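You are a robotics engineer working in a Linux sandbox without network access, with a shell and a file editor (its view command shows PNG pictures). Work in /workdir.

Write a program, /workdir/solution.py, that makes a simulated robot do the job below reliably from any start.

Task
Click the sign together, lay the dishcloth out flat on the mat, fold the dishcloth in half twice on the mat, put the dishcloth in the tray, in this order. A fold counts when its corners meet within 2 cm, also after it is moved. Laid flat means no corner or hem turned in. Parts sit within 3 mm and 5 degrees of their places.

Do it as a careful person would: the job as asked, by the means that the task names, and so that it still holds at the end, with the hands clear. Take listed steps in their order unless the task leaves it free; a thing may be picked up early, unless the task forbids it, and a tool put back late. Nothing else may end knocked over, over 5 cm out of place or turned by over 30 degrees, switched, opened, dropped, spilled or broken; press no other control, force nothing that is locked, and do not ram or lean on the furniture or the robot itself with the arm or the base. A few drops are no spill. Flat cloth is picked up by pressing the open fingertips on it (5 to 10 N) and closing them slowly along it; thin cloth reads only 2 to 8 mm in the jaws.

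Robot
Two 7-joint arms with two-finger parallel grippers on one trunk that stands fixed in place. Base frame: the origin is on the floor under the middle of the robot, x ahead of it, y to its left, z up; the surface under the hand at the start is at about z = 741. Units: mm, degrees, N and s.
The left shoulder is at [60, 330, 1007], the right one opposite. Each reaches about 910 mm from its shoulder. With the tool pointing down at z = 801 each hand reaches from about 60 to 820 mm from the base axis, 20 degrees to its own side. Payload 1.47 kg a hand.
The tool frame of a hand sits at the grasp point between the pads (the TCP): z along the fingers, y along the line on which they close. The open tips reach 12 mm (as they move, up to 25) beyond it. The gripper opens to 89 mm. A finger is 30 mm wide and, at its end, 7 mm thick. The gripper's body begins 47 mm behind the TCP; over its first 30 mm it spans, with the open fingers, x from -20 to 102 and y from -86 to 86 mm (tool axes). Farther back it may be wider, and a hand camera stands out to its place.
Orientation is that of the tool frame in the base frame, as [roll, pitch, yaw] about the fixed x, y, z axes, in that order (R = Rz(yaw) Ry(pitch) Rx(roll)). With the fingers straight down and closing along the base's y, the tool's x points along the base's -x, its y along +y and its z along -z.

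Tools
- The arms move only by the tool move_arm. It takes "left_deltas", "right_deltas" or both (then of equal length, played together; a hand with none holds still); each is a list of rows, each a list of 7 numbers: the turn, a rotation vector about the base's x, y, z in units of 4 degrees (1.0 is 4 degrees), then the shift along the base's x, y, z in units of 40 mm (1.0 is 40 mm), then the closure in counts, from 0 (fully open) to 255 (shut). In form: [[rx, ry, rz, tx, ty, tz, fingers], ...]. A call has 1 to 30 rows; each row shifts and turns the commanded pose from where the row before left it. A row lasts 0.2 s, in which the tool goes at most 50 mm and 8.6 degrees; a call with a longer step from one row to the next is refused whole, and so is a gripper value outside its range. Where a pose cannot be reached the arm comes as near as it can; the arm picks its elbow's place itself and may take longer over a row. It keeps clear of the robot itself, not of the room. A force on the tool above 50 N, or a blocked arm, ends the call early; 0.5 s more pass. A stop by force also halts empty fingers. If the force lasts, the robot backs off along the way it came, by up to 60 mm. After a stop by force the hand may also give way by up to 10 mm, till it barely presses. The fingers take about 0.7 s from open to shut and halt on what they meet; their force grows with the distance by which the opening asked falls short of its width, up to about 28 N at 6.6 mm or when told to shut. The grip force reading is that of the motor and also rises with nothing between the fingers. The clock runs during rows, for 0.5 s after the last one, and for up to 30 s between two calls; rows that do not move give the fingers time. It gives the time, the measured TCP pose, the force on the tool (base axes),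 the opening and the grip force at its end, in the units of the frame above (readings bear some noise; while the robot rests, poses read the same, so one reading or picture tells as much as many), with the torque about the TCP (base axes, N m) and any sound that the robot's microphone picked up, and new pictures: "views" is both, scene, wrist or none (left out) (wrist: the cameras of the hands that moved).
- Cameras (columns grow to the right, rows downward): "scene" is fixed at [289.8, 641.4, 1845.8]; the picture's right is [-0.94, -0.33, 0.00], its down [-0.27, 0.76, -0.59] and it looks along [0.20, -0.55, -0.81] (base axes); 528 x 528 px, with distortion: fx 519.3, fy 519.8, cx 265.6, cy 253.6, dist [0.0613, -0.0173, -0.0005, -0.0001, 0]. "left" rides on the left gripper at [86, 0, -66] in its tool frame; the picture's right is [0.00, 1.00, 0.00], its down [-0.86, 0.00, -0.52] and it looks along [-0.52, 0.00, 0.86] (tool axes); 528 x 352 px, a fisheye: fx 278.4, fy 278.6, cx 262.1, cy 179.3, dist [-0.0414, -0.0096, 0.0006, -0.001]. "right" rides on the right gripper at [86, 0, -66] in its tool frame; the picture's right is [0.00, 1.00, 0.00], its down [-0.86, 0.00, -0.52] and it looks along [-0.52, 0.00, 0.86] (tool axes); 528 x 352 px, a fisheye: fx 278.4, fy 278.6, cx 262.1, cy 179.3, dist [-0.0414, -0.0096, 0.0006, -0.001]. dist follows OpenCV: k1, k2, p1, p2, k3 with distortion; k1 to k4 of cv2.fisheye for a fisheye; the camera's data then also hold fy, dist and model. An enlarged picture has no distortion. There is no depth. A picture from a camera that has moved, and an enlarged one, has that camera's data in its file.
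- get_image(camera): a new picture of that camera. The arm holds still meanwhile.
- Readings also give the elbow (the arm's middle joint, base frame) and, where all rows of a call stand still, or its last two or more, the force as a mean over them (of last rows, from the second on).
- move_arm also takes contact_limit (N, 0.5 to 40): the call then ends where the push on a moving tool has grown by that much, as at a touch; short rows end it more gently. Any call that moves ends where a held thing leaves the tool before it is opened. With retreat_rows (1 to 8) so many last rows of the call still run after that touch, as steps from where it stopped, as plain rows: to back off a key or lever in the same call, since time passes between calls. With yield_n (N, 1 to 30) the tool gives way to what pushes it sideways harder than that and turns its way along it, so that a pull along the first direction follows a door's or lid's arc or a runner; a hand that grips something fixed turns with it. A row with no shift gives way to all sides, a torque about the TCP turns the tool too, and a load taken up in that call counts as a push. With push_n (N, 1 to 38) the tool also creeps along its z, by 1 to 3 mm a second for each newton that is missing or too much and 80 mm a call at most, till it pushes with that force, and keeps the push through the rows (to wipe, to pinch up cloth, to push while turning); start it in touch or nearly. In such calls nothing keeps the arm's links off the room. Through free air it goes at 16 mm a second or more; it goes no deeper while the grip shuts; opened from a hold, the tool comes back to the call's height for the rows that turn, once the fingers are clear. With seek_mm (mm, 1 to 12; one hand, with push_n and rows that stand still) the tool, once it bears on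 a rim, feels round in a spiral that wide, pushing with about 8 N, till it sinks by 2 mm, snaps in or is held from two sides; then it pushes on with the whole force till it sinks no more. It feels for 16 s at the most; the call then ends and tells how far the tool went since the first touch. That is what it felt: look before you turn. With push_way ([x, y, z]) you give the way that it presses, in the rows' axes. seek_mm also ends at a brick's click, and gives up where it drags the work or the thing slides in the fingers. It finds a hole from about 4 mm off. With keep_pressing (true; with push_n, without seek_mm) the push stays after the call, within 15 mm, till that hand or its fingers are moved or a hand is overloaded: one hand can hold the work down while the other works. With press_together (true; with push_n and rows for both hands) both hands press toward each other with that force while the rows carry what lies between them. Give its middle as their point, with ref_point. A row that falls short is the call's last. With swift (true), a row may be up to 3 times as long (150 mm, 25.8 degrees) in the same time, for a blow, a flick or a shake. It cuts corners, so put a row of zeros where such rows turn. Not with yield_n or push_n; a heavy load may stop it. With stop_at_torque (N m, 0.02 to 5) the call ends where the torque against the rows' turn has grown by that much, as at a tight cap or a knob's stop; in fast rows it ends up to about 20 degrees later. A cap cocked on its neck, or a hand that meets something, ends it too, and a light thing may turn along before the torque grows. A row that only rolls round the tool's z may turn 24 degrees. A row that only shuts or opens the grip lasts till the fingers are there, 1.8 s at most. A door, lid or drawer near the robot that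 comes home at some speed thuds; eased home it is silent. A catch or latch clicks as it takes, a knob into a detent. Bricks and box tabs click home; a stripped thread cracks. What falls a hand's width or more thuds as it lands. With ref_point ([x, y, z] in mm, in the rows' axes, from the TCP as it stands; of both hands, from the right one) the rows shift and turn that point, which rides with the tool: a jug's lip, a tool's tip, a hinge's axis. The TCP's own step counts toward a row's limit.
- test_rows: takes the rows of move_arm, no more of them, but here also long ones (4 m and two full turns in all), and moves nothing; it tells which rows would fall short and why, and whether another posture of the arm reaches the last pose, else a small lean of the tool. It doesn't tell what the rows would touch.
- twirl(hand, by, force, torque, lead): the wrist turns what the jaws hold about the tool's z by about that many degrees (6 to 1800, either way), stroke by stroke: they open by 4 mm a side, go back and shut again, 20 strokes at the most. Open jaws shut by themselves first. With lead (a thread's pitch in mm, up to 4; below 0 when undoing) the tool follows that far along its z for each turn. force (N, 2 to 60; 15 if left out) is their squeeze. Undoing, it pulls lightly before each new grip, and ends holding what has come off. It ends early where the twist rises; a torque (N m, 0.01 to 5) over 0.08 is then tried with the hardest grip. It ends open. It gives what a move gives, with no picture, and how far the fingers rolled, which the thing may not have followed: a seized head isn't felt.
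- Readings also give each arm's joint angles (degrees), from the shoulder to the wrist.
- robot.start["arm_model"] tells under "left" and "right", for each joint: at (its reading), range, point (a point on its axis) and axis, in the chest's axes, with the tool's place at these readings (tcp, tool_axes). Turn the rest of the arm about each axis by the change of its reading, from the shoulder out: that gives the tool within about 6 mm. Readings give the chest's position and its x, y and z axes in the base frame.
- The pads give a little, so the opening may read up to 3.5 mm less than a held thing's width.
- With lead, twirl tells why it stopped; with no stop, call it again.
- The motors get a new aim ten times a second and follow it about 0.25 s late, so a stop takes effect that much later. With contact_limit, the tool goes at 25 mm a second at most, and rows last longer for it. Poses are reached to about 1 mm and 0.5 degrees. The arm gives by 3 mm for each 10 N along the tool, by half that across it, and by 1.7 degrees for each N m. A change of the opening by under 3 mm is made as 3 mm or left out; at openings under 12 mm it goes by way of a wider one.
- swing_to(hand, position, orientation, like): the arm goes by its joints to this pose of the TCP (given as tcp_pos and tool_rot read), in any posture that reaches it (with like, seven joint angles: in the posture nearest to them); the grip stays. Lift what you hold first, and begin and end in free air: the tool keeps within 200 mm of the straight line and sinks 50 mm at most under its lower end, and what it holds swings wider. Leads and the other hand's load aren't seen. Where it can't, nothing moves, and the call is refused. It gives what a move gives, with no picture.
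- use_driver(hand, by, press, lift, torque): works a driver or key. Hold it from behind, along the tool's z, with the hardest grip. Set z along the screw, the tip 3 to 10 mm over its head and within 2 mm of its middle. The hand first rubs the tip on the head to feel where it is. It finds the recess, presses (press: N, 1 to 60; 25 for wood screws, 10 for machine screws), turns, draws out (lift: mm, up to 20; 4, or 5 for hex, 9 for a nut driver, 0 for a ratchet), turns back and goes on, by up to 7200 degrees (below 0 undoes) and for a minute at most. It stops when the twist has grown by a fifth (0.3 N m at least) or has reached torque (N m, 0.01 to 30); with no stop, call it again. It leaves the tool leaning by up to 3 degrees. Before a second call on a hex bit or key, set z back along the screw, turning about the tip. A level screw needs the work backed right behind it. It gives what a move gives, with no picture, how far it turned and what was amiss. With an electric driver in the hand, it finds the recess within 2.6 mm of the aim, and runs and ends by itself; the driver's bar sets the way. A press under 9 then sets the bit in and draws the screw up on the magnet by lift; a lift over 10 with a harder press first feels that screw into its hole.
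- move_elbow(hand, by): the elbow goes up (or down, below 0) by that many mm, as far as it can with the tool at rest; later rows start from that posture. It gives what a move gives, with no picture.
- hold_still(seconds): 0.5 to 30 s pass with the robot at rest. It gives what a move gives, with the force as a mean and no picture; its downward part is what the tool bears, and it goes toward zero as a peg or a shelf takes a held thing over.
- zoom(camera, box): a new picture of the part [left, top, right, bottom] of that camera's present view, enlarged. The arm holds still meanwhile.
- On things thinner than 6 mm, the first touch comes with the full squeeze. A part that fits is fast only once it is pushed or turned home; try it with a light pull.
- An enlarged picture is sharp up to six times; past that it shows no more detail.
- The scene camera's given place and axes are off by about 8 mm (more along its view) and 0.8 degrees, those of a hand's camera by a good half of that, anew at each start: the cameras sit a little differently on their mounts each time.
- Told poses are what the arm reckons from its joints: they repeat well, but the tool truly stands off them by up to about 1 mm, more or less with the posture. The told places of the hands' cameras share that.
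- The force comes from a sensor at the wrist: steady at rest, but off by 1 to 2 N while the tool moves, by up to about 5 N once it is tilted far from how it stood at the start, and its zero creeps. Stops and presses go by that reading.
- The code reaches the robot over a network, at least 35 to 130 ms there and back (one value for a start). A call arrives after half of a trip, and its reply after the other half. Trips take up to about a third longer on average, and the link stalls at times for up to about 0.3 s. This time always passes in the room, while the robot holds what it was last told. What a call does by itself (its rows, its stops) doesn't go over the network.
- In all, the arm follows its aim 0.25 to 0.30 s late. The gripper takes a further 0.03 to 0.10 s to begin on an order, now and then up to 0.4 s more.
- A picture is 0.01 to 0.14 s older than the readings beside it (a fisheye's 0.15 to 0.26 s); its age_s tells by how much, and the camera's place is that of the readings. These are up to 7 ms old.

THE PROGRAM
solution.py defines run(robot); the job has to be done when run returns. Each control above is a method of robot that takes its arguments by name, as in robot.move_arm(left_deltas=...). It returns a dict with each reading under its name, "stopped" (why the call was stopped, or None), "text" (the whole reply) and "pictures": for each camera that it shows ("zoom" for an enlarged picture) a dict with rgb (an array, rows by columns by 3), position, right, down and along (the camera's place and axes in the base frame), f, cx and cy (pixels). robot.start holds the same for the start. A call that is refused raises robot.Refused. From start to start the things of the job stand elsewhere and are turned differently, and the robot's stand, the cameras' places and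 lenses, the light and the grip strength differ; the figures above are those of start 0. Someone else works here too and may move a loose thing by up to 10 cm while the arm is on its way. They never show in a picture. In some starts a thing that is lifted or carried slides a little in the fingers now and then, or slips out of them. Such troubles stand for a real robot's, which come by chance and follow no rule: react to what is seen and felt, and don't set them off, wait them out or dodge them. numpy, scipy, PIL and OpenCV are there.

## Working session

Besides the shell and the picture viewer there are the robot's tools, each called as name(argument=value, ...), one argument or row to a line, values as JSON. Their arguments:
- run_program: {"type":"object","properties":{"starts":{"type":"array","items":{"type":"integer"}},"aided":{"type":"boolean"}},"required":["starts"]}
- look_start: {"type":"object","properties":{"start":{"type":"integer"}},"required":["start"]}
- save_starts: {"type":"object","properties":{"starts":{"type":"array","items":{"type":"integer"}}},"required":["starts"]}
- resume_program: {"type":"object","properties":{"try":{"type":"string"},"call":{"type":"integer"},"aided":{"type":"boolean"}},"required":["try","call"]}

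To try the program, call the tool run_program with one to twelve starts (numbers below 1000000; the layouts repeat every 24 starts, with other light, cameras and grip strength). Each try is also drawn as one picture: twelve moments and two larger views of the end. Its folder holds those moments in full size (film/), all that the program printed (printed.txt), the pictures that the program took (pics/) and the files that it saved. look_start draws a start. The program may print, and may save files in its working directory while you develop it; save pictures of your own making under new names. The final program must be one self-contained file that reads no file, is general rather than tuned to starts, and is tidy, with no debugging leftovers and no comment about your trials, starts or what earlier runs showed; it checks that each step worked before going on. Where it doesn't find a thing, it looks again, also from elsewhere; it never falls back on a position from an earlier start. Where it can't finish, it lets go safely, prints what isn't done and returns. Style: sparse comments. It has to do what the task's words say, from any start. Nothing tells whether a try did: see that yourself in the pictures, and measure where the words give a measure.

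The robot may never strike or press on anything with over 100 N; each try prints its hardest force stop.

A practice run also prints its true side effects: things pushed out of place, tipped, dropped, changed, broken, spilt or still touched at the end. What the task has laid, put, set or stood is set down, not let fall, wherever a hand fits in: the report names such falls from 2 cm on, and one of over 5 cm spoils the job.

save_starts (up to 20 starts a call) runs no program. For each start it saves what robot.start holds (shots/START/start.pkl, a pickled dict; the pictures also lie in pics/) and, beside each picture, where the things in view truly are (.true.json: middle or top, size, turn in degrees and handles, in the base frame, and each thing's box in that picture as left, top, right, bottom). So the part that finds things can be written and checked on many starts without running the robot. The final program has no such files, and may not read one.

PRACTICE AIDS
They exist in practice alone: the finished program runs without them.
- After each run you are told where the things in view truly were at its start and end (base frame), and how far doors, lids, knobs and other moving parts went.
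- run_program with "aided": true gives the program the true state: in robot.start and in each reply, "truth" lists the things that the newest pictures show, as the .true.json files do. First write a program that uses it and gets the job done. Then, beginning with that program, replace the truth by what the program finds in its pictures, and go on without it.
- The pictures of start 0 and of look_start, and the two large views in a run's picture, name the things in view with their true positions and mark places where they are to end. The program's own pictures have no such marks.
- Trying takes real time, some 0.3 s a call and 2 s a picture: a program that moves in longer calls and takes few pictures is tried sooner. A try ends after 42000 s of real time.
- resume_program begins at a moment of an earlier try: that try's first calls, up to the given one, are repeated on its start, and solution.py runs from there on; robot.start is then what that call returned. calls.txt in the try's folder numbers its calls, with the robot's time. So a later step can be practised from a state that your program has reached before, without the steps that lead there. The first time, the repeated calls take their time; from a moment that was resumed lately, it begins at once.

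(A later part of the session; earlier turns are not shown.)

```bash
cd /workdir && cat src/a_core.py src/b_view.py
```

```text
"""Click the price sign together, then lay out, fold twice and put away the dishcloth."""
import collections
import contextlib
import functools
import itertools
import re

import cv2
import numpy as np
from scipy.optimize import least_squares
from scipy.spatial.transform import Rotation

X, Y, Z = np.eye(3)
TABLE = 740.0
MAT = 741.0


class Failed(Exception):
    """A step did not work."""


class Hopeless(Exception):
    """Trying again will not help."""


# ---------------------------------------------------------------- geometry

def unit(v):
    v = np.asarray(v, float)
    return v / np.linalg.norm(v, axis=-1, keepdims=True)


def norm(v):
    return np.linalg.norm(v, axis=-1)


def sin(deg):
    return np.sin(np.radians(deg))


def cos(deg):
    return np.cos(np.radians(deg))


def wrap(deg, period=360):
    return (deg + period / 2) % period - period / 2


def heading(deg):
    return np.array([cos(deg), sin(deg), 0.0])


def bearing(v):
    return np.degrees(np.arctan2(v[1], v[0]))


def at(p, z):
    return np.array([p[0], p[1], z], float)


def turn(axis, deg):
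    return Rotation.from_rotvec(unit(axis) * np.radians(deg)).as_matrix()


def turn_between(R0, R1):
    return Rotation.from_matrix(R1 @ R0.T).as_rotvec(degrees=True)


def tool(azimuth, tilt=0.0, roll=0.0):
    """Fingers down, camera side toward the azimuth; a positive tilt points them to that side."""
    return turn(Z, azimuth) @ turn(Y, -tilt) @ turn(X, roll) @ np.diag([1.0, -1.0, -1.0])


def tip(width):
    """How far the fingertips reach beyond the TCP at this opening."""
    return 12 + 13 * np.sqrt(max(0.0, 1 - (width / 89) ** 2))


def ramp(n):
    return np.arange(1, n + 1) / n


def polyline(points, step):
    points = np.array(points, float)
    s = np.r_[0, np.cumsum(norm(np.diff(points, axis=0)))]
    marks = ramp(int(np.ceil(s[-1] / step))) * s[-1]
    return np.stack([np.interp(marks, s, column) for column in points.T], 1)


class Box:
    def __init__(self, centre, R, size):
        self.centre, self.R, self.half = np.array(centre, float), R, np.array(size, float) / 2

    def lattice(self):
        return block(*np.outer(self.half, np.linspace(-1, 1, 7))) @ self.R.T + self.centre

    def distance(self, points):
        d = np.abs((points - self.centre) @ self.R) - self.half
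        return norm(np.maximum(d, 0)) + np.minimum(d.max(-1), 0)

    def hides(self, origin, points, margin):
        start, ways = (origin - self.centre) @ self.R, (points - origin) @ self.R + 1e-9
        a, b = (-self.half - margin - start) / ways, (self.half + margin - start) / ways
        enter, leave = np.minimum(a, b).max(-1), np.maximum(a, b).min(-1)
        return (enter < leave) & (enter < 1) & (enter > 0)


def boxed(pieces, p, R):
    return [Box(p + R @ (piece.min(0) + piece.max(0)) / 2, R, np.ptp(piece, axis=0)) for piece in pieces]


def balls_in(low, high, radius):
    """Spheres (x, y, z, r) that line the inside of a box."""
    low, high = np.array(low) + radius, np.array(high) - radius
    axes = [np.linspace(a, b, 1 + int(np.ceil(abs(b - a) / (1.6 * radius) - 1e-6))) for a, b in zip(low, high)]
    return np.array([(*p, radius) for p in itertools.product(*axes)])


@functools.lru_cache(None)
def hand_shape(width):
    w, t = width / 2, tip(width)
    linkage = [(x, w + y, t - z, 10) for x in (-4, 4) for y, z in ((10, 46), (22, 55), (34, 64), (42 - w / 5, 68 + w / 4))]
    finger = np.vstack([balls_in((-15, w, t - 14), (15, w + 7, t), 3.5),
                        balls_in((-15, w, t - 44), (15, w + 14, t - 13), 7), linkage])
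    body = np.vstack([balls_in((-24, -51, -75), (24, 51, -46), 12),
                      balls_in((-36, -52, -175), (36, 52, -70), 26),
                      balls_in((-54, -18, -122), (-30, 18, -80), 12),
                      balls_in((76, -20, -102), (110, 20, -60), 14),
                      [(45, 0, -115, 12), (65, 0, -103, 12), (0, 0, -200, 44), (0, 0, -245, 48)]])
    return np.vstack([finger, finger * [1, -1, 1, 1], body])


# ---------------------------------------------------------------- kinematics

class Chain:
    """Batched kinematics of one arm, from the model that the robot tells."""

    def __init__(self, start, side):
        model = start["arm_model"][side]
        origin, axes = np.array(start["chest position"]), np.array(start["chest axes"])
        self.zero, self.limits = np.array(model["at"]), np.array(model["range"])
        self.points = np.array(model["point"]) @ axes + origin
        self.axes = unit(np.array(model["axis"]) @ axes)
        self.tcp = np.array(model["tcp"]) @ axes + origin
        self.frame = Rotation.from_matrix((np.array(model["tool_axes"]) @ axes).T).as_matrix()
        self.skew = np.array([np.cross(np.eye(3), a) for a in self.axes])
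        self.shoulder = self.points[0]

    def forward(self, q):
        d = np.radians(q - self.zero)[..., None, None]
        turns = np.eye(3) + np.sin(d) * self.skew + (1 - np.cos(d)) * (self.skew @ self.skew)
        R, t = np.tile(np.eye(3), (len(q), 1, 1)), np.zeros((len(q), 3))
        points, axes = np.empty((2, len(q), 7, 3))
        for i in range(7):
            points[:, i], axes[:, i] = R @ self.points[i] + t, R @ self.axes[i]
            R = R @ turns[:, i]
            t = points[:, i] - R @ self.points[i]
        return R @ self.tcp + t, R @ self.frame, points, axes

    def linearise(self, q, p, R):
        p0, R0, points, axes = self.forward(q)
        error = np.c_[p - p0, 200 * Rotation.from_matrix(R @ R0.swapaxes(1, 2)).as_rotvec()]
        return error, np.concatenate([np.cross(axes, p0[:, None] - points), 200 * axes], 2)

    def solve(self, p, R, q, relax=30):
        """Joint angles and a strain figure (above 10: out of reach) for each pose, starting from q."""
        weight = np.array([0, 0, 60, 0, 20, 0, 3.0])
        for i in range(relax + 12):
            error, Jt = self.linearise(q, p, R)
            error *= np.minimum(1, 120 / (norm(error) + 1e-9))[:, None]
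            pull = weight * (i < relax)
            step = np.linalg.solve(Jt @ Jt.swapaxes(1, 2) + np.diag(pull + 40),
                                   Jt @ error[..., None] - (pull * np.radians(q))[..., None])[..., 0]
            q = np.clip(q + np.clip(np.degrees(step), -20, 20), self.limits[:, 0] + 3, self.limits[:, 1] - 3)
        error, Jt = self.linearise(q, p, R)
        margin = np.minimum(q - self.limits[:, 0], self.limits[:, 1] - q)
        agility = np.linalg.svd(Jt, compute_uv=False)[:, -1]
        strain = ((q[:, 2] / 50) ** 2 + (q[:, 4] / 70) ** 2 + (q[:, 6] / 170) ** 2
                  + (np.maximum(0, 25 - margin) ** 2).sum(1) / 80
                  + (np.maximum(0, 50 - q[:, 3]) / 9) ** 2 + (np.maximum(0, 50 - agility) / 18) ** 2)
        return q, strain + np.where(norm(error) > 1, 100 + norm(error), 0)

    def postures(self, p, R):
        """The most relaxed posture, elbow up, for each pose."""
        p, R = np.reshape(p, (-1, 3)), np.reshape(R, (-1, 3, 3))
        out = p - 240 * R[:, :, 2] - self.shoulder
        base = np.degrees(np.arctan2(out[:, 1], out[:, 0])) * self.axes[0, 2].round()
        seeds = np.array([(0, 10, 0, 105, q5, q6, q7) for q5, q6 in ((0, 60), (0, -40), (50, 40), (-50, 40))
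                          for q7 in (-110, 0, 110)], float)
        q = np.tile(seeds, (len(p), 1))
        q[:, 0] = np.repeat(base, len(seeds))
        q, strain = self.solve(np.repeat(p, len(seeds), 0), np.repeat(R, len(seeds), 0), q)
        best = strain.reshape(len(p), -1).argmin(1) + np.arange(len(p)) * len(seeds)
        return q[best], strain[best]

    def links(self, q):
        """Spheres along the upper arm and the cranked forearm."""
        points, axes = self.forward(q)[2:]
        shoulder, elbow, wrist = points[:, 1], points[:, 3], points[:, 4]
        crank = wrist - axes[:, 4] * ((wrist - elbow) * axes[:, 4]).sum(1, keepdims=True) * 0.7
        balls = [np.c_[a + (b - a) * t, np.full(len(q), radius)] for a, b, radius, count
                 in ((shoulder, elbow, 66.0, 4), (elbow, crank, 58.0, 2), (crank, wrist, 52.0, 4)) for t in ramp(count)]
        return np.stack(balls, 1)


# ---------------------------------------------------------------- motion

class Rig:
    """The robot with its latest readings and what is known to stand around it."""

    def __init__(self, robot):
        self.robot, self.reading, self.settled, self.rows_played = robot, robot.start, False, 0
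        self.fixtures, self.parts = {"unseen": [Box((950, 0, TABLE + 130), np.eye(3), (460, 1400, 260))]}, []
        self.mat, self.low, self.high, self.doubted, self.dropped = None, None, None, [], False
        self.left, self.right = self.hands = Hand(self, "left"), Hand(self, "right")

    def call(self, control, **arguments):
        try:
            reply = getattr(self.robot, control)(**arguments)
        except self.robot.Refused as why:
            raise Failed(f"{control} was refused: {why}") from None
        if "left_tcp_pos" in reply:
            self.reading, self.settled = reply, control == "hold_still"
        return reply

    def all(self, kind):
        return [part for part in self.parts if type(part) is kind]

    def settle(self):
        """Pictures lag behind the readings, so they only count once the arms have come to rest."""
        if not self.settled:
            self.call("hold_still", seconds=0.8)

    def play(self, tracks, **options):
        """Runs (position, orientation, opening) rows for each hand; None keeps a value. Returns why it stopped."""
        for first in range(0, len(next(iter(tracks.values()))), 30):
            before = {hand: (hand.aim_p, hand.aim_R) for hand in tracks}
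            rows = {hand.side + "_deltas": [hand.row(*pose) for pose in track[first:first + 30]]
                    for hand, track in tracks.items()}
            try:
                stopped = self.call("move_arm", views="none", **rows, **options)["stopped"]
            except Failed:
                for hand, aim in before.items():
                    hand.aim_p, hand.aim_R = aim
                raise
            self.rows_played = first + next((int(n) for n in re.findall(r"in row (\d+)", stopped or "")), 30)
            for hand in tracks:
                if stopped or "push_n" in options:
                    hand.aim_p = hand.p
                if stopped and norm(turn_between(hand.R, hand.aim_R)) > 1.5:
                    hand.aim_R = hand.R
            if stopped:
                return stopped
        return None

    def clearance(self, balls, ignore=(), floor=True):
        """Least gap between each set of spheres and the room."""
        gap = balls[..., 2] - TABLE if floor else np.full(balls.shape[:-1], 999.0)
        loose = [part.boxes() for part in self.parts if part not in ignore and not part.holder]
        for box in itertools.chain(*self.fixtures.values(), *loose):
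            gap = np.minimum(gap, box.distance(balls[..., :3]))
        return (gap - balls[..., 3]).min(-1)


class Hand:
    def __init__(self, rig, side):
        self.rig, self.side = rig, side
        self.sign = 1 if side == "left" else -1
        self.chain = Chain(rig.robot.start, side)
        self.aim_p, self.aim_R = self.p, self.R
        self.opening = 0.0 if self.read("finger_force") > 10 else float(self.width)
        self.held, self.squeezed = None, 0.0
        self.eye = Eye(self)

    def read(self, name):
        return np.array(self.rig.reading[f"{self.side}_{name}"], float)

    p = property(lambda self: self.read("tcp_pos"))
    R = property(lambda self: Rotation.from_euler("xyz", self.read("tool_rot"), degrees=True).as_matrix())
    q = property(lambda self: self.read("joint angles"))
    width = property(lambda self: self.read("gripper_width"))
    force = property(lambda self: self.read("ft_force"))
    torque = property(lambda self: self.read("wrist_torque"))
    other = property(lambda self: self.rig.right if self.sign > 0 else self.rig.left)

    def outward(self, p):
        return bearing(p - self.chain.shoulder)

    def row(self, p, R, opening):
        p = self.aim_p if p is None else np.array(p, float)
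        R = self.aim_R if R is None else R
        self.opening = self.opening if opening is None else float(opening)
        row = [*turn_between(self.aim_R, R) / 4, *(p - self.aim_p) / 40, np.clip(255 * (1 - self.opening / 89), 0, 255)]
        self.aim_p, self.aim_R = p, R
        return [float(v) for v in row]

    def play(self, track, **options):
        return self.rig.play({self: track}, **options)

    def line(self, p=None, R=None, opening=None, step=25.0, rows=None):
        p = self.aim_p if p is None else np.array(p, float)
        spin = np.zeros(3) if R is None else turn_between(self.aim_R, R)
        rows = rows or int(max(1, np.ceil(norm(p - self.aim_p) / step), np.ceil(norm(spin) / 6)))
        return [(self.aim_p + (p - self.aim_p) * t,
                 Rotation.from_rotvec(spin * t, degrees=True).as_matrix() @ self.aim_R, opening) for t in ramp(rows)]

    def move(self, p=None, R=None, opening=None, step=25.0, rest=0):
        """A straight move through free air, which has to arrive."""
        p, R = self.aim_p if p is None else p, self.aim_R if R is None else R
        for _ in range(2):
            stopped = self.play(self.line(p, R, opening, step) + [(None, None, None)] * rest)
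            if stopped:
                break
            if norm(self.p - p) < 3 and norm(turn_between(self.R, R)) < 2:
                return
            self.aim_p, self.aim_R = self.p, self.R
        raise Failed(f"the {self.side} hand did not arrive: {stopped or 'out of reach'}")

    def grip(self, opening):
        if opening != self.opening:
            self.play([(None, None, opening)] + [(None, None, None)] * (2 if opening == 0 else 0))

    def shape(self, p, R, opening):
        balls = np.vstack([hand_shape(round(float(opening))), *([self.held.balls()] if self.held else [])])
        centres = np.einsum("nij,kj->nki", np.reshape(R, (-1, 3, 3)), balls[:, :3]) + np.reshape(p, (-1, 1, 3))
        return np.concatenate([centres, np.broadcast_to(balls[:, 3:], (*centres.shape[:2], 1))], 2)

    def body(self, q, opening):
        p, R = self.chain.forward(q)[:2]
        return np.concatenate([self.shape(p, R, opening), self.chain.links(q)], 1)

    def room(self, q, opening, ignore=(), alone=False):
        """Least gap to the room and, unless that is going to make way, to the other arm in each posture."""
        mine = self.body(q, opening)
        if alone:
            return self.rig.clearance(mine, ignore)
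        theirs = self.other.body(self.other.q[None], self.other.width)[0]
        large, theirs = mine[:, mine[0, :, 3] > 10], theirs[theirs[:, 3] > 10]
        apart = norm(large[:, :, None, :3] - theirs[:, :3]) - large[:, :, None, 3] - theirs[:, 3]
        return np.minimum(self.rig.clearance(mine, ignore), apart.min((1, 2)) - 30)

    def route(self, goal):
        """Postures from here to the goal that keep clear, raising the arm where needed."""
        start, best = self.q, None
        ends = self.room(np.array([start, goal]), self.width).min()
        for lift, fold in ((0, 0), (12, 0), (20, 15), (32, 20), (45, 35)):
            up = np.array([0, -lift, 0, fold, 0, 0, 0.0])
            via = [start, goal] if lift == 0 else [start, *np.clip([start + up, goal + up], *(self.chain.limits + [6, -6]).T), goal]
            gap = self.room(polyline(via, 4), self.width).min()
            if best is None or gap > best[0]:
                best = gap, via
            if gap > min(30, ends - 2):
                break
        if best[0] < min(6, ends - 2):
            raise Failed(f"no clear way for the {self.side} arm")
        return best[1]

    def swing(self, q):
        """Goes to a posture along the joints' straight line, in parts that the robot takes as given."""
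        start = self.q
        p = self.chain.forward(start + (q - start) * np.linspace(0, 1, 13)[:, None])[0]
        bulge = norm(p - np.linspace(p[0], p[-1], 13)).max()
        if bulge > 120 or p[:, 2].min() < min(p[0, 2], p[-1, 2]) - 30:
            self.swing((start + q) / 2)
            return self.swing(q)
        p, R = (v[0] for v in self.chain.forward(q[None])[:2])
        try:
            stopped = self.rig.call("swing_to", hand=self.side, position=p.tolist(), like=q.tolist(),
                                    orientation=Rotation.from_matrix(R).as_euler("xyz", degrees=True).tolist())["stopped"]
        except Failed:
            if np.abs(q - start).max() < 25:
                raise
            self.swing((start + q) / 2)
            return self.swing(q)
        self.aim_p, self.aim_R = (self.p, self.R) if stopped else (p, R)
        if stopped:
            raise Failed(f"the {self.side} arm was stopped: {stopped}")

    def go(self, p, R, q=None):
        if q is None:
            (q,), (strain,) = self.chain.postures(p, R)
            if strain > 100:
                raise Failed(f"the {self.side} arm cannot reach {np.round(p)}")
        if np.abs(q - self.q).max() < 12 and self.room(polyline([self.q, q + 1e-3], 3), self.width).min() > 10:
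            return self.move(p, R)
        for posture in self.route(q)[1:]:
            self.swing(posture)

    def home_in(self, p, R):
        """Corrects for the play in the joints."""
        self.move(p, R, step=10, rest=2)
        if norm(self.p - p) > 0.4:
            self.move(self.aim_p + p - self.p, rest=2)

    def park(self):
        p = np.array([330, self.sign * 600, 1010.0])
        if norm(self.p - p) > 20:
            self.go(p, tool(self.outward(p)))
# ---------------------------------------------------------------- cameras

class View:
    """A hand camera's picture; the mount is a turn and a shift that correct the told camera, in tool axes."""

    def __init__(self, picture, p, R, width, mount=np.zeros(6)):
        self.picture, self.p, self.R, self.width = picture, p, R, float(width)
        self.rgb = picture["rgb"].astype(np.float32)
        self.size = np.array(self.rgb.shape[1::-1])
        self.focal = np.array([picture["f"], picture.get("fy", picture["f"])])
        self.middle = np.array([picture["cx"], picture["cy"]])
        self.fisheye = picture["dist"] if picture.get("model") == "fisheye" else None
        self.mounted(mount)

    def mounted(self, mount):
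        self.mount = mount
        twist = Rotation.from_rotvec(self.R @ mount[3:], degrees=True).as_matrix()
        self.origin = self.picture["position"] + self.R @ mount[:3]
        self.axes = np.array([self.picture[k] for k in ("right", "down", "along")]) @ twist.T
        return self

    def project(self, points):
        q = (points - self.origin) @ self.axes.T
        if self.fisheye is None:
            return q[..., :2] / np.maximum(q[..., 2:], 1) * self.focal + self.middle
        r = norm(q[..., :2])[..., None] + 1e-9
        angle = np.minimum(np.arctan2(r, q[..., 2:]), 1.4)
        return q[..., :2] / r * angle * np.polyval([*self.fisheye[::-1], 1], angle ** 2) * self.focal + self.middle

    def rays(self, pixels):
        q = (np.asarray(pixels, float) - self.middle) / self.focal
        if self.fisheye is None:
            return unit(np.concatenate([q, np.ones_like(q[..., :1])], -1)) @ self.axes
        angle = r = norm(q)[..., None] + 1e-9
        for _ in range(6):
            angle = r / np.polyval([*self.fisheye[::-1], 1], angle ** 2)
        return np.concatenate([q / r * np.sin(angle), np.cos(angle)], -1) @ self.axes

    def onto(self, pixels, z):
        rays = self.rays(pixels)
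        return self.origin + rays * (z - self.origin[2]) / np.minimum(rays[..., 2:], -1e-3)


class Eye:
    def __init__(self, hand):
        self.hand, self.mount, self.calibrated = hand, np.zeros(6), False
        start = hand.rig.robot.start
        first = start["pictures"].get(hand.side) or hand.rig.call("get_image", camera=hand.side)["pictures"][hand.side]
        self.lens = View(first, hand.p, hand.R, hand.width)
        self.place = hand.R.T @ (first["position"] - hand.p)
        self.axis = hand.R.T @ first["along"]

    def view(self, picture):
        return View(picture, self.hand.p, self.hand.R, self.hand.width, self.mount)

    def wide(self):
        self.hand.rig.settle()
        return self.view(self.hand.rig.call("get_image", camera=self.hand.side)["pictures"][self.hand.side])

    def zoom(self, point, size):
        """An enlarged picture about this many millimetres across."""
        hand, lens = self.hand, self.lens.mounted(self.mount)
        hand.rig.settle()
        point = lens.p + lens.R @ hand.R.T @ (point - hand.p)
        half = np.clip(np.arctan(size / 2 / norm(point - lens.origin)) * lens.focal[0], 30, lens.size[1] / 2 - 1)
        middle = np.clip(lens.project(point), half, lens.size - half)
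        box = [int(v) for v in (*(middle - half), *(middle + half))]
        return self.view(hand.rig.call("zoom", camera=hand.side, box=box)["pictures"]["zoom"])

    def pose(self, point, R, distance, pitch=0.0):
        """Where the TCP has to be to see the point at this distance, so many degrees above the picture's middle."""
        return point - R @ (turn(Y, pitch) @ self.axis * distance + self.place)

    def vantages(self, point, azimuths, tilts, distances, pitch=12.0, alone=False):
        """Reachable, clear poses (p, R, q, strain) from which the point is seen."""
        hand = self.hand
        poses = [(self.pose(point, tool(azimuth, tilt), distance, pitch), tool(azimuth, tilt))
                 for azimuth in azimuths for tilt in tilts for distance in distances]
        q, strain = hand.chain.postures(*map(np.array, zip(*poses)))
        clear = hand.room(q, 89, alone=alone) > 12
        return [(*pose, q[i], strain[i]) for i, pose in enumerate(poses) if clear[i] and strain[i] < 9]
```

```bash
cd /workdir && cat src/h_cloth.py; ls runs | tail -30
```

```text
# ---------------------------------------------------------------- seeing the cloth

OPEN, HALF, QUARTER = (400, 282), (400, 141), (200, 141)
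CORNERS = np.array([(-1, -1), (1, -1), (1, 1), (-1, 1)])


class Cloth:
    """The cloth's outline as a rectangle of the given size; x runs along it, to the left or away from the robot."""

    def __init__(self, chart, size):
        fabric, ground = chart.layer("cloth", MAT + 1), sum(chart.layer(shade, MAT + 1) for shade in ("mat", "table", "tray"))
        ground = np.minimum(ground, 1)
        mask = largest(grown(grown(grown(fabric > 0.5, 3), -8), 5))
        self.size, self.area = np.array(size, float), mask.sum() * CELL ** 2
        self.match, self.p, self.yaw = chart.slab(np.float32(mask) - ground, size, range(-44, 136, 4))
        fall = np.dstack(np.gradient(cv2.GaussianBlur(np.float32(mask), (0, 0), 1.5)))
        rim = mask & ~grown(mask, -CELL) & grown(ground > 0.5, 8)
        self.rim = (chart.grid[rim] - unit(fall[rim] + 1e-9) * CELL / 2 - self.p[:2]) @ self.R[:2, :2]
        self.corners = np.array([self.point(self.corner(signs)) for signs in CORNERS])

    R = property(lambda self: turn(Z, self.yaw))

    @property
    def warp(self):
        """How far the worst corner lies from that of a true rectangle."""
        ideal, seen = (CORNERS * self.size / 2) @ (1, 1j), (self.corners - self.corners.mean(0)) @ (1, 1j, 0)
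        return np.abs(seen - ideal * np.exp(1j * np.angle(np.vdot(ideal, seen)))).max()

    def is_neat(self, match=0.88):
        return self.match > match and 0.9 < self.area / self.size.prod() < 1.15

    def point(self, local):
        return at(self.p + self.R[:, :2] @ local, MAT)

    def edge(self, axis, sign, place, reach=40):
        """Where the outline crosses this axis on this side, at a place along the other axis."""
        across, along = self.rim[:, axis], self.rim[:, 1 - axis]
        near = ((np.abs(across - sign * self.size[axis] / 2) < 25) & (np.abs(along - place) < reach)
                & (np.abs(along) < self.size[1 - axis] / 2 - 14))
        if near.sum() < 8:
            return sign * self.size[axis] / 2
        return least_squares(lambda v: v[0] + v[1] * (along[near] - place) - across[near],
                             (np.median(across[near]), 0), loss="soft_l1").x[0]

    def span(self, place, side):
        """How far the outline reaches to this side, at a place along it."""
        near = (np.abs(self.rim[:, 0] - place) < 15) & (self.rim[:, 1] * side > 40)
        return np.median(self.rim[near, 1]) if near.any() else side * self.size[1] / 2

    def corner(self, signs):
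        return np.array([self.edge(axis, signs[axis], signs[1 - axis] * self.size[1 - axis] / 2, 90) for axis in (0, 1)])


def look_down(hand, place):
    """A list with a wide picture of this place from above; it is empty if the hand cannot get there."""
    spots = hand.eye.vantages(place, (0, hand.outward(place)), (31, 40, 50), (400,), 12)
    hand.grip(89)
    for spot in sorted(spots, key=lambda spot: spot[3] + 10 * spot[1][2, 2] + 4 * abs(spot[1][1, 0]))[:2]:
        with contextlib.suppress(Failed):
            hand.go(*spot[:3])
            return [hand.eye.wide()]
    return []


def bare_chart(rig, views, leftmost=np.inf):
    if not views:
        raise Failed("no camera can be brought over the cloth")
    chart = Chart(views, rig.low - 12, np.minimum(rig.high, (np.inf, leftmost)))
    mask_known(rig, chart)
    return chart


def see_cloth(rig, centre, size):
    """Measures the cloth in a picture by each hand."""
    views = []
    for hand in rig.hands:
        hand.other.park()
        views += look_down(hand, centre + Y * hand.sign * size[0] / 5)
    return Cloth(bare_chart(rig, views), size)


# ---------------------------------------------------------------- laying the cloth out

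Stance = collections.namedtuple("Stance", "cost hand track posture bodies")


def stances(hand, tracks, opening, drawbacks=0, marks=7):
    """Those tracks of poses that the arm can follow, the easiest first."""
    marks = np.linspace(0, len(tracks[0]) - 1, marks).astype(int)
    p, R = (np.array([[track[i][k] for track in tracks] for i in marks]) for k in (0, 1))
    first, worst = hand.chain.postures(p[0] + Z * 60, R[0])
    q, bodies = first, []
    for pose in zip(p, R):
        q, strain = hand.chain.solve(*pose, q, relax=6)
        worst = np.maximum(worst, strain)
        bodies.append(hand.body(q, opening))
    bodies = np.stack(bodies, 1)
    gap = hand.rig.clearance(bodies, floor=False).min(1)
    cost = worst + np.maximum(0, 25 - gap) / 3 + drawbacks
    return [Stance(cost[i], hand, tracks[i], first[i], bodies[i]) for i in cost.argsort() if worst[i] < 15 and gap[i] > 4]


def easiest(choices):
    if not choices:
        raise Failed("the hand cannot reach the cloth")
    return min(choices, key=lambda stance: stance.cost)


def best_pair(lefts, rights, apart=45):
    """The easiest two stances in which the arms keep apart."""
    for pair in sorted(itertools.product(lefts, rights), key=lambda pair: pair[0].cost + pair[1].cost)[:1500]:
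        a, b = (stance.bodies[:, stance.bodies[0, :, 3] > 10] for stance in pair)
        if (norm(a[:, :, None, :3] - b[:, None, :, :3]) - a[:, :, None, 3] - b[:, None, :, 3]).min() > apart:
            return pair
    raise Failed("the hands cannot reach the cloth")


def together(hands, tracks, **options):
    """Plays the tracks to their ends; cloth that merely brushes past open fingers is no reason to stop."""
    rig = hands[0].rig
    while tracks[0]:
        stopped = rig.play(dict(zip(hands, tracks)), **options)
        if stopped and ("left the tool" not in stopped or all(track[0][2] is None and hand.opening == 0
                                                              for hand, track in zip(hands, tracks))):
            raise Failed(stopped)
        tracks = [track[rig.rows_played:] for track in tracks]


def approach(chosen, opening):
    """Brings the hands to just above the beginnings of their tracks."""
    hands = [stance.hand for stance in chosen]
    order = sorted(chosen, key=lambda stance: stance.hand.sign * stance.track[0][0][1])
    order[0].hand.other.park()
    for stance in order:
        stance.hand.grip(opening)
        stance.hand.go(stance.track[0][0] + Z * 60, stance.track[0][1], stance.posture)
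    together(hands, [[(stance.track[0][0] + Z * z, None, None) for z in (40, 22, 10, 5, 5)] for stance in chosen])
    return hands


def rise(hands):
    together(hands, [[(hand.aim_p + Z * z, None, None) for z in (8, 20, 40, 65, 90)] for hand in hands])


def pressings(hand, way, places):
    """Stances for pressing on one of these places of the cloth (along, across, drawback) as it goes its way."""
    tracks, drawbacks = [], []
    for (along, across, drawback), spin, tilt in itertools.product(places, range(0, 360, 45), (0, 22)):
        tips = [at(pose, MAT) + turn(Z, pose[2]) @ (along, across, 0) for pose in way]
        tools = [tool(pose[2] + spin, tilt) for pose in way]
        if min(p[0] for p in tips) > hand.rig.low[0] + 36:
            tracks.append([(p - R[:, 2] * tip(45) + Z * 15 * sin(tilt), R) for p, R in zip(tips, tools)])
            drawbacks.append(drawback + tilt / 3)
    return stances(hand, tracks, 45, np.array(drawbacks)) if tracks else []


def slide(chosen):
    """Draws the cloth along under the fingertips."""
    hands = approach(chosen, 45)
    press = dict(push_n=6, push_way=[0, 0, -1])
    together(hands, [[(None, None, None)] * 5 for _ in hands], **press)
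    together(hands, [[(at(p, stance.hand.aim_p[2]), R, None) for p, R in stance.track] for stance in chosen], **press)
    rise(hands)


def uncover(rig):
    """Draws the cloth back from the parts, as far as it can hang over the table's edge without sliding off."""
    cloth = see_cloth(rig, rig.mat[0] + Y * 350, OPEN)
    report(rig, cloth, 'cover')
    far = (cloth.corners[1] + cloth.corners[2]) / 2
    pull = min(85, far[0] - rig.low[0] - 250)
    if pull > 20 and abs(cloth.yaw) < 40:
        way = np.linspace(at(cloth.p, cloth.yaw), at(cloth.p - X * pull, cloth.yaw), 8)
        choices = []
        for hand in rig.hands:
            sides = hand.sign * np.array([105, 75, 45])
            alongs = (rig.low[0] + 42 + pull - cloth.p[0] + sides * sin(cloth.yaw)) / cos(cloth.yaw)
            choices.append(pressings(hand, way, list(zip(alongs, sides, (0, 2, 5)))))
        slide(best_pair(*choices))


def way_round(cloth, centre, yaw):
    """Poses (x, y, yaw) that swing the cloth round its far corner, which first draws back from what stands behind."""
    corner = np.array([200, -141, 0])
    start, end = cloth.p + cloth.R @ corner, centre + turn(Z, yaw) @ corner
    way = []
    for t in np.linspace(0, 1, 2 + int((7 * abs(yaw - cloth.yaw) + norm(end - start)) / 18)):
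        shares = (min(1, 2.5 * t), t * t, 0) if start[0] > end[0] else (min(1, 2.5 * t), t, 0)
        now = cloth.yaw + (yaw - cloth.yaw) * t
        way.append(at(start + (end - start) * shares - turn(Z, now) @ corner, now))
    return way


def swing_round(rig, cloth, centre, yaw):
    way = way_round(cloth, centre, yaw)
    pair = best_pair(pressings(rig.left, way, [(160, -105, 0), (125, -105, 3), (160, -60, 3)]),
                     pressings(rig.right, way, [(along, -105, along / 15 + 11) for along in range(-155, 30, 20)]))
    dbg('slide', [(float(s.cost.round(1)), fmt((s.track[0][0] - cloth.p) @ cloth.R)) for s in pair])
    slide(pair)


def square_up(rig, cloth, centre, yaw):
    """Draws the two corners of one long edge to their places, which pulls the rest straight."""
    R = turn(Z, yaw)
    misses = CORNERS * OPEN / 2 - ((cloth.corners - centre) @ R)[:, :2]
    pair = max(((1, 0), (2, 3)), key=lambda pair: sum(norm(misses[i]) + misses[i, 1] * CORNERS[i, 1] for i in pair))
    choices = []
    for hand, i in zip(rig.hands, pair):
        begin = cloth.corners[i] - R[:, :2] @ (CORNERS[i] * 36)
        end = begin + R[:, :2] @ (misses[i] + CORNERS[i] * (2, 0))
        choices.append(pressings(hand, np.linspace(at(begin, yaw), at(end, yaw), 8), [(0, 0, 0)]))
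    dbg('square', pair, fmt(misses))
    slide(best_pair(*choices))


def lay_out(rig, place):
    centre, yaw = rig.mat
    hem = centre + np.linspace((-141, -200, 10), (141, -200, 10), 9)
    goal = centre + Y * np.clip(35 - rig.fixtures["tray"][0].distance(hem).min(), 0, 14)
    for _ in range(6):
        cloth = see_cloth(rig, place, OPEN)
        report(rig, cloth, 'open')
        on_mat = (np.abs((cloth.corners - centre) @ turn(Z, yaw))[:, :2] < (160, 226)).all()
        if on_mat and cloth.warp < 7:
            return cloth
        if norm(cloth.p - goal) > 45 or abs(cloth.yaw - yaw - 90) > 12:
            swing_round(rig, cloth, goal, yaw + 90)
        else:
            square_up(rig, cloth, goal, yaw + 90)
        place = centre
    raise Hopeless("the cloth could not be laid out on the mat")
125_start74
125_start75
125_start76
125_start77
125_start78
125_start79
125_start80
125_start82
126_start72
126_start73
126_start74
126_start75
126_start76
126_start77
126_start78
126_start79
126_start80
126_start82
126_start83
127_start72
127_start73
127_start74
127_start75
127_start76
127_start77
127_start78
127_start79
127_start80
127_start82
127_start83
```

```bash
cd /workdir && cat src/g_sign.py src/f_plan.py
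```

```text
# ---------------------------------------------------------------- handling the parts

SEATS = ((Post, Foot, (32, 0, 14)), (Post, Foot, (-32, 0, 14)), (Frame, Foot, (0, 0, 74)),
         (Card, Frame, (0, 0, 17)), (Clip, Card, (0, 0, 50)))


def locate(rig, kind):
    """A loose part of this kind; the table is searched again, and from under the cloth, if none is known."""
    for shift in (0, 60, -60, None):
        for part in sorted(rig.all(kind), key=lambda part: part.fumbled):
            if not part.host:
                if part.confirmed or inspect(rig, part):
                    return part
                rig.parts.remove(part)
        if shift is None:
            raise Hopeless(f"the {kind.__name__.lower()} was not found")
        if shift == 60 or not (shift or rig.dropped):
            uncover(rig)
        rig.doubted = []
        take_stock(rig, list(look_over(rig, shift)), [kind])


def pick(hand, part, grip):
    p, R = compose(part.pose, grip.take)
    part.confirmed, part.fumbled = False, part.fumbled + 1
    hand.other.park()
    hand.grip(opening_for(grip.width))
    hand.go(p + Z * HOVER, R)
    if settle_on(hand.rig, part, [hand.eye.zoom(part.centre, 130)], 4) < (0.62 if part.fumbled == 1 else 0.42):
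        raise Failed(f"the {part.name} has been moved")
    p, R = compose(part.pose, grip.take)
    hand.move(p + Z * 35, R, rest=1)
    hand.play(hand.line(p, step=5), contact_limit=5)
    if hand.p[2] < p[2] + 3:
        hand.grip(0)
    if not -4.5 < hand.width - grip.width < 2.5 or hand.width < 0.3:
        hand.grip(opening_for(grip.width))
        hand.move(hand.aim_p + Z * HOVER)
        raise Failed(f"the {part.name} was not gripped")
    R = hand.R @ grip.hold[1].T
    part.place(hand.p - R @ grip.hold[0], R, holder=hand)
    hand.held, hand.squeezed = part, float(hand.width)
    hand.move(hand.aim_p + Z * 18, step=4)
    hand.move(hand.aim_p + Z * (HOVER - 18), step=12)


def still_held(hand):
    if hand.width < hand.squeezed - min(2, hand.squeezed / 2):
        part, hand.held, hand.rig.dropped = hand.held, None, True
        hand.rig.parts.remove(part)
        raise Failed(f"the {part.name} slipped out of the fingers")


def tool_for(hand, pose):
    """The pose of the tool that brings the held part to this pose."""
    p, R = hand.held.local
    return pose[0] - pose[1] @ R.T @ p, pose[1] @ R.T


def let_go(hand, pose, host=None):
    hand.grip(opening_for(hand.squeezed))
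    part, hand.held = hand.held, None
    part.place(*pose, host=host)
    top = max(piece[:, 2].max() for piece in part.pieces())
    hand.move(at(hand.aim_p, max(hand.aim_p[2] + HOVER, top + 40)), step=12)


def set_down(hand, pose):
    p, R = tool_for(hand, pose)
    hand.go(p + Z * HOVER, R)
    still_held(hand)
    hand.move(p + Z * 14)
    hand.play(hand.line(p - Z * 3, step=3), contact_limit=2.5)
    let_go(hand, pose)


def watch(hand, point):
    """Brings the other camera to look at the point along this hand's closing line; returns the cameras that see it."""
    watcher = hand.other
    watcher.grip(89)
    spots = watcher.eye.vantages(point, watcher.outward(point) + np.arange(-60, 61, 20), (50, 65, 78), (270, 340), 8)
    arm = hand.body(hand.q[None], hand.width)[0]
    arm = arm[arm[:, 3] > 10]

    def drawback(spot):
        camera = spot[0] + spot[1] @ watcher.eye.place
        line = np.linspace(camera, point, 12)[:-1, None]
        gap = (norm(line - arm[:, :3]) - arm[:, 3]).min()
        return (spot[3] + 12 * (1 - abs(unit(point - camera) @ hand.R[:, 1])) + max(0, 30 - gap) / 4
                + max(0, 45 - watcher.room(spot[2][None], 89)[0]) / 4)

    for spot in sorted(spots, key=drawback)[:3]:
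        try:
            watcher.go(*spot[:3])
            return [hand.eye, watcher.eye]
        except Failed:
            continue
    return [hand.eye]


def sight_in(hand, eyes, foot, host):
    """Measures the held part and the sign with both cameras."""
    rig, part = hand.rig, hand.held
    views = [eye.zoom(part.centre, 140) for eye in eyes]
    if measure(rig, part, views, (4, 0.5, 4), (0.3, 4, 0.3), axes=hand.R) < 0.6:
        if measure(rig, part, views, (10, 0.5, 10), (0.5, 15, 0.5), (20, 16, 12, 8, 5, 3, 2, 1, 0.6), hand.R) < 0.42:
            raise Failed(f"the {part.name} is not seen in the fingers")
    views = [eye.zoom((foot.centre + host.centre) / 2, 170 + host.p[2] - TABLE) for eye in eyes]
    if settle_on(rig, foot, views, 6) < 0.35:
        raise Failed("the foot has been moved")
    if host is not foot:
        views = [eye.zoom(host.centre, 140) for eye in eyes]
        measure(rig, host, views, (0.7, 0.7, 0.7), (0.7, 0.3, 0.5), (3, 2, 1, 0.6), host.R)


def click_in(hand, foot, host, seat):
    """Fits the held part into its seat, which is given in the host's frame."""
    part = hand.held
    p, R = tool_for(hand, compose(host.pose, seat))
    hand.other.park()
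    hand.go(p + Z * HOVER, R)
    still_held(hand)
    eyes = watch(hand, (part.centre + compose(host.pose, seat)[0]) / 2)
    sight_in(hand, eyes, foot, host)
    pose = compose(host.pose, seat)
    p, R = tool_for(hand, pose)
    for along, across in ((0, 0), (0, 1), (0, -1), (1.3, 0), (-1.3, 0), (0, 2), (0, -2)):
        hand.home_in(p + host.R @ (along, across, 0) + Z * (part.travel + 5), R)
        zero = hand.force
        hand.play(hand.line(hand.aim_p - Z * (part.travel + 6), step=2), contact_limit=3)
        dbg(part.name, along, across, 'left', hand.p - p, hand.force)
        if hand.p[2] > p[2] + part.resists:
            bear_down(hand, zero, 6, p[2])
            dbg('  pushed', hand.p - p, hand.force)
        if hand.p[2] < p[2] + part.resists:
            break
    else:
        raise Failed(f"the {part.name} does not go in")
    home = bear_down(hand, zero, part.takes, p[2] - 5)
    let_go(hand, pose, host)
    if not home:
        press_home(hand.rig, part)


def bear_down(hand, zero, limit, lowest):
    """Pushes straight down till a click is heard or the limit is reached, then eases off; tells whether it got so far.

    Under load the arm gives outward and pitches, which would jam the part; each step takes that back.
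    """
    p, R, aim_R, home = hand.p, hand.R, hand.aim_R, False
    way = -Z - 0.27 * heading(hand.outward(p))
    for _ in range(20):
        sideways = at(0.3 * (hand.force - zero) + (p - hand.p) * (0.3 if hand.held else 1), 0)
        step = (hand.aim_p + min(3.5, limit / 3) * way + sideways, R @ hand.R.T @ hand.aim_R, None)
        stopped = hand.play([step, (None, None, None)])
        dbg2('     ', (hand.p - p).round(1), (hand.force - zero).round(1), stopped or '', 'snap' if 'snap' in hand.rig.reading['text'] else '')
        home = "snap" in hand.rig.reading["text"] or (hand.force - zero)[2] > limit
        if home or stopped or hand.p[2] < lowest:
            break
    hand.play(hand.line(hand.p, aim_R, rows=4))
    return home


def press_home(rig, part):
    """Presses on the part from above with the shut fingertips, or with their lower edge where the tool has to lean."""
    top, lift, ways = part.p + part.R[:, 2] * part.crown, Z * (part.height - part.crown + 30), []
    tilts = np.repeat((0, 15, 30), 4)
    tools = np.array([tool(bearing(part.R[:, 0]) + spin, tilt) for spin, tilt in zip(itertools.cycle((0, 90, 180, 270)), tilts)])
    places = top - tools[:, :, 2] * tip(0) + tools[:, :, 0] * 14 * (tilts > 0)[:, None]
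    for hand in rig.hands:
        q, strain = hand.chain.postures(places, tools)
        strain = np.maximum(strain, hand.chain.solve(places + lift, tools, q, relax=0)[1])
        cost = strain + tilts / 5 + 100 * (hand.room(q, 0, [other for other in rig.parts if other.host], alone=True) < 5)
        cost += 50 * (part.crown < part.height) * (np.abs(tools[:, :, 0] @ part.R[:, 0]) > 0.5) * (tilts > 0)
        ways.append((cost.min(), hand, places[cost.argmin()], tools[cost.argmin()]))
    _, hand, p, R = min(ways, key=lambda way: way[0])
    hand.other.park()
    hand.grip(0)
    hand.go(p + lift, R)
    hand.home_in(p + Z * 14, R)
    zero = hand.force
    hand.play(hand.line(hand.aim_p - Z * 17, step=3), contact_limit=3)
    dbg('press left', hand.p - p, hand.side, round(np.degrees(np.arccos(-R[2, 2]))))
    home = bear_down(hand, zero, 38, p[2] - 6)
    hand.move(p + lift)
    return home


def proudness(rig, part):
    """How far a fitted part stands above its seat; None if it is not seen there."""
    foot, seat = rig.all(Foot)[0], part.local
    hands = sorted(rig.hands, key=lambda hand: norm(part.p - hand.chain.shoulder))
    for hand in hands:
        spots = hand.eye.vantages(part.centre, hand.outward(part.p) + np.arange(-40, 41, 20), (50, 65), (260,), alone=True)
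        for spot in sorted(spots, key=lambda spot: spot[3] + 6 * abs(spot[1][:, 0] @ foot.R[:, 0]) - 4 * spot[1][2, 2])[:1]:
            hand.other.park()
            hand.grip(89)
            hand.go(*spot[:3])
            views = [hand.eye.zoom((part.centre + foot.centre) / 2, 150 + part.p[2] - TABLE)]
            rig.parts.remove(part)
            settle_on(rig, foot, views, 4)
            rig.parts.append(part)
            support = measure(rig, part, views, (0.7, 0.5, 5), (0.5, 1.5, 0.5), axes=part.R)
            proud, part.local = part.local[0][2] - seat[0][2], seat
            dbg('check', part.name, round(support, 2), round(proud, 1))
            if support > 0.5:
                return proud
    return None


def back_off(rig):
    """Takes both hands up and away from whatever they are close to."""
    for hand in rig.hands:
        hand.aim_p, hand.aim_R = hand.p, hand.R
        if hand.held is None and hand.opening < 20:
            hand.grip(45)
        if hand.room(hand.q[None], hand.width, alone=True)[0] < 25:
            hand.play(hand.line(hand.p + Z * 60, step=12))


def free_spot(rig):
    spots = np.array([rig.mat[0] + (dx, dy, 0) for dx in (0, -70, 60) for dy in (-40, -130, 40)])
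    return spots[np.minimum(rig.clearance(np.c_[spots, np.zeros(len(spots))][:, None], floor=False), 130).argmax()]


def make_sure(rig, part):
    """Looks at a fitted part and presses it home if it stands proud."""
    for _ in range(3):
        proud = proudness(rig, part)
        if proud is None:
            rig.parts.remove(part)
            rig.dropped = True
            raise Failed(f"the {part.name} is not in its place")
        if proud < 2:
            return
        press_home(rig, part)
    raise Hopeless(f"the {part.name} does not go home")


def mount(rig, kind, host, place):
    """Gets one part into its place on the host, picking up from wherever a failed attempt has left off."""
    foot, seat, troubles = rig.all(Foot)[0], (np.array(place, float), np.eye(3)), 0
    for _ in range(10):
        hand = next((hand for hand in rig.hands if hand.held), None)
        fitted = [part for part in rig.all(kind) if part.host and norm(part.local[0] - place) < 10]
        try:
            if fitted:
                return make_sure(rig, fitted[0])
            if hand:
                still_held(hand)
                if not inspect(rig, foot):
                    raise Failed("the foot was not found")
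                if troubles % 2 == 0 and hand.held.rests(foot.p):
                    put_aside(hand)
                    continue
            else:
                part = locate(rig, kind)
                hand, grip, pose, final = plan(rig, part, compose(host.pose, seat), free_spot(rig))
                dbg('PLAN', part.name, hand.side, final)
                pick(hand, part, grip)
                if not final:
                    set_down(hand, pose)
                    continue
                seat = seat[0], host.R.T @ pose[1]
            click_in(hand, foot, host, seat)
        except Failed as why:
            print(f"Trying again: {why}.")
            troubles += 1
            back_off(rig)
    raise Hopeless(f"the {kind.__name__.lower()} could not be fitted")


def put_aside(hand):
    """Sets the held part down on the mat in the way that suits the arm best."""
    part = hand.held
    rests = part.rests(free_spot(hand.rig))
    rests += [(p, R @ turn(Z, spin)) for p, R in rests for spin in part.spins if type(part) is Post]
    hold = (-part.local[1].T @ part.local[0], part.local[1].T)
    hand.held = None
    cost = effort(hand, [Grip(hold, hold, hand.squeezed, True, 0)], rests, part)[0]
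    hand.held = part
    if not np.isfinite(cost.min()):
        raise Failed(f"the {part.name} cannot be set down")
    hand.other.park()
    set_down(hand, rests[cost.argmin()])


def build_sign(rig):
    for kind, host, place in SEATS:
        mount(rig, kind, next(part for part in rig.all(host) if host is Foot or part.host), place)


# ---------------------------------------------------------------- choosing grips

HOVER = 50.0


def compose(pose, local):
    return pose[0] + pose[1] @ local[0], pose[1] @ local[1]


def opening_for(width):
    return float(np.clip(width + 15, 28, 89))


def effort(hand, grips, poses, part=None):
    """How hard each grip is in each pose, infinite if impossible: as the part is taken, or as the given part is held."""
    cost, free = np.full((len(grips), len(poses)), np.inf), []
    for (i, grip), (j, pose) in itertools.product(enumerate(grips), enumerate(poses)):
        p, R = compose(pose, grip.hold if part else grip.take)
        if norm(p - 240 * R[:, 2] - hand.chain.shoulder) > 760 or R[2, 2] > -0.1:
            continue
        balls = hand.shape(p + np.outer((0, 0.4, 1), Z * HOVER), np.tile(R, (3, 1, 1)), opening_for(grip.width))
        above = balls[0, :, 2] - balls[0, :, 3] - TABLE
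        gap = hand.rig.clearance(balls, [part], floor=False).min()
        if gap > 2 and above.min() > -1 and above[balls[0, :, 3] > 8].min() > 5:
            free.append((i, j, p, R, max(0, 6 - gap) / 2))
    if free:
        i, j, p, R, tight = map(np.array, zip(*free))
        q, strain = hand.chain.postures(p, R)
        strain = np.maximum(strain, hand.chain.solve(p + Z * HOVER, R, q, relax=0)[1])
        clear = hand.rig.clearance(hand.chain.links(q), [part]) > 10
        cost[i, j] = np.where((strain < 25) & clear, strain + tight, np.inf)
    return cost


def best_few(hand, grips, cost, count):
    order = np.argsort(cost)[:min(count, np.isfinite(cost).sum())]
    return hand, [grips[i] for i in order], np.array(cost)[order]


def cheapest(ways, poses, part):
    """For each pose, the (cost, hand, grip) that brings the part there best."""
    best = [(np.inf, None, None)] * len(poses)
    for hand, grips, cost in ways:
        total = effort(hand, grips, poses, part) + cost[:, None]
        for j in range(len(poses) if grips else 0):
            if total[:, j].min() < best[j][0]:
                best[j] = total[:, j].min(), hand, grips[total[:, j].argmin()]
    return best


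def plan(rig, part, seat, spot):
    """Hand, grip, pose and whether that is the seat; if not, it is a pose on the spot from which the seat is in reach."""
    seats = [(seat[0], seat[1] @ turn(Z, spin)) for spin in part.spins]
    grips = part.grips()
    costs = [(hand, effort(hand, grips, [part.pose])[:, 0] + [grip.drawback for grip in grips]) for hand in rig.hands]
    firm = [best_few(hand, grips, np.where([grip.firm for grip in grips], cost, np.inf), 20) for hand, cost in costs]
    plans = [(*way, pose, True) for way, pose in zip(cheapest(firm, seats, part), seats)]
    rests = part.rests(spot)
    if min(way[0] for way in plans) > 9 and rests:
        finals = [grip for grip in type(part)(*rests[0]).grips() if grip.firm and grip.drawback < 2]
        onward = [best_few(hand, finals, effort(hand, finals, seats, part).min(1) + [grip.drawback for grip in finals], 4)
                  for hand in rig.hands]
        first = cheapest([best_few(hand, grips, cost, 8) for hand, cost in costs], rests, part)
        for (cost, hand, grip), then, pose in zip(first, cheapest(onward, rests, part), rests):
            plans.append((0.6 * (cost + then[0]) + 5, hand, grip, pose, False))
    best = min(plans, key=lambda way: way[0])
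    if best[0] > 60:
        raise Failed(f"no hand can take the {part.name}")
    return best[1:]
```

```bash
cd /workdir && for d in runs/127_start*; do echo "== $d"; grep -E "scoop|quarter m|tray m|^#[0-9]+ (a|b|c) |way " $d/log.txt; done
```

```text
== runs/127_start72
#69 scoop 8.5 6.5
#99 quarter m0.95 a1.01 yaw 90 [[0,-5,-2],[-5,-2,0],[1,5,8]] SPREAD 14
#102 way 17.2 [-0.03  0.21 -0.98]
#110 scoop 4.1 3.7
#113 a 13.0
#115 b 12.0 3.7
#118 c 15.0
#130 tray m0.93 a0.99 yaw 102 [[-2,-6,-1],[0,-3,2],[-5,-7,12]] SPREAD 15
== runs/127_start73
#68 scoop 6.5 5.9
#101 quarter m0.96 a1.01 yaw 90 [[-1,-8,-1],[-6,-7,2],[-4,-7,4]] SPREAD 9
#104 way 16.8 [-0.01  0.21 -0.98]
#112 scoop 4.0 3.7
#115 a 24.0
#117 b 34.0 3.7
#120 c 35.0
#132 tray m0.93 a0.99 yaw 90 [[1,-1,-2],[-5,-11,1],[-17,-30,3]] SPREAD 35
== runs/127_start74
#72 scoop 6.0 5.5
#93 quarter m0.93 a0.98 yaw 94 [[-2,-5,-1],[-10,-4,1],[-5,1,11]] SPREAD 14
#96 way 16.4 [-0.05  0.2  -0.98]
#104 scoop 3.9 3.9
#107 a 15.0
#109 b 11.0 3.9
#112 c 12.0
#124 tray m0.91 a0.97 yaw 105 [[-4,-6,-8],[-6,-8,-3],[-6,-9,3]] SPREAD 12
== runs/127_start75
#75 scoop 7.9 6.3
#95 quarter m0.95 a0.99 yaw 90 [[0,-6,-2],[-4,-7,2],[-1,-17,16]] SPREAD 23
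#97 way 16.2 [-0.03  0.21 -0.98]
#104 scoop 4.3 4.3
#107 a 31.0
#109 b 32.0 4.3
#112 c 31.0
#124 tray m0.94 a1.01 yaw 100 [[-3,-2,-3],[-4,-13,-10],[-12,-29,-2]] SPREAD 31
== runs/127_start76
#96 scoop 7.6 6.9
#118 quarter m0.95 a1.01 yaw 92 [[-2,-1,-1],[-3,-4,1],[3,2,10]] SPREAD 12
#120 way 17.3 [ 0.    0.21 -0.98]
#130 scoop 6.9 4.3
#133 a 12.0
#135 b 9.0 4.3
#138 c 16.0
#150 tray m0.94 a1.00 yaw 88 [[-2,0,-1],[-7,-12,-1],[-9,-10,8]] SPREAD 16
== runs/127_start77
#65 scoop 6.5 5.1
#86 quarter m0.98 a1.03 yaw 90 [[4,-2,-2],[2,18,6],[14,2,14]] SPREAD 22
#89 way 17.2 [-0.02  0.21 -0.98]
#97 scoop 8.8 4.1
#100 a 23.0
#102 b 21.0 4.1
#105 c 23.0
#117 tray m0.93 a0.98 yaw 92 [[2,-1,-2],[4,14,15],[4,-1,6]] SPREAD 23
== runs/127_start78
#71 scoop 8.8 6.9
#90 quarter m0.97 a1.00 yaw 92 [[-2,-6,-1],[-2,-4,8],[1,-11,19]] SPREAD 22
#93 way 17.2 [ 0.    0.21 -0.98]
#104 scoop 8.0 5.2
#107 a 28.0
#109 b 19.0 4.1
#112 c 30.0
#124 tray m0.94 a1.00 yaw 90 [[-1,-3,-2],[-3,-14,5],[-8,-24,17]] SPREAD 30
== runs/127_start79
#75 scoop 6.9 4.8
#94 quarter m0.96 a0.99 yaw 90 [[4,-7,-2],[0,15,5],[13,3,13]] SPREAD 23
#97 way 17.2 [-0.01  0.21 -0.98]
#108 scoop 13.2 10.8
#111 a 26.0
#113 b 27.0 10.8
#116 c 31.0
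#128 tray m0.93 a1.00 yaw 84 [[-1,-7,-9],[3,9,15],[-7,-15,-2]] SPREAD 31
== runs/127_start80
#95 scoop 7.6 6.4
#114 quarter m0.96 a1.03 yaw 90 [[1,-5,-1],[-8,6,2],[2,16,8]] SPREAD 23
#117 way 16.8 [-0.02  0.21 -0.98]
#125 scoop 14.0 13.6
#128 a 18.0
#130 b 14.0 13.6
#133 c 14.0
#145 tray m0.91 a0.97 yaw 96 [[-2,-4,-2],[-11,-5,0],[-8,-1,9]] SPREAD 13
== runs/127_start82
#69 scoop 7.2 6.0
#90 quarter m0.96 a1.01 yaw 90 [[0,-4,-2],[-5,-1,0],[0,6,9]] SPREAD 15
#93 way 17.1 [-0.04  0.2  -0.98]
#102 scoop 13.5 13.2
#105 a 14.0
#107 b 13.0 13.2
#110 c 15.0
#122 tray m0.92 a0.97 yaw 102 [[-2,-6,-9],[-7,-6,-2],[-8,-5,5]] SPREAD 15
== runs/127_start83
#73 scoop 3.1 3.1
#92 quarter m0.96 a1.02 yaw 94 [[0,-2,-2],[-2,21,-3],[-3,10,10]] SPREAD 23
#95 way 17.0 [-0.03  0.21 -0.98]
#104 scoop 12.1 11.2
#107 a 20.0
#109 b 20.0 11.2
#112 c 70.0
#124 tray m0.88 a0.96 yaw 95 [[-2,-2,-3],[-9,-48,24],[-11,-68,7]] SPREAD 69
```

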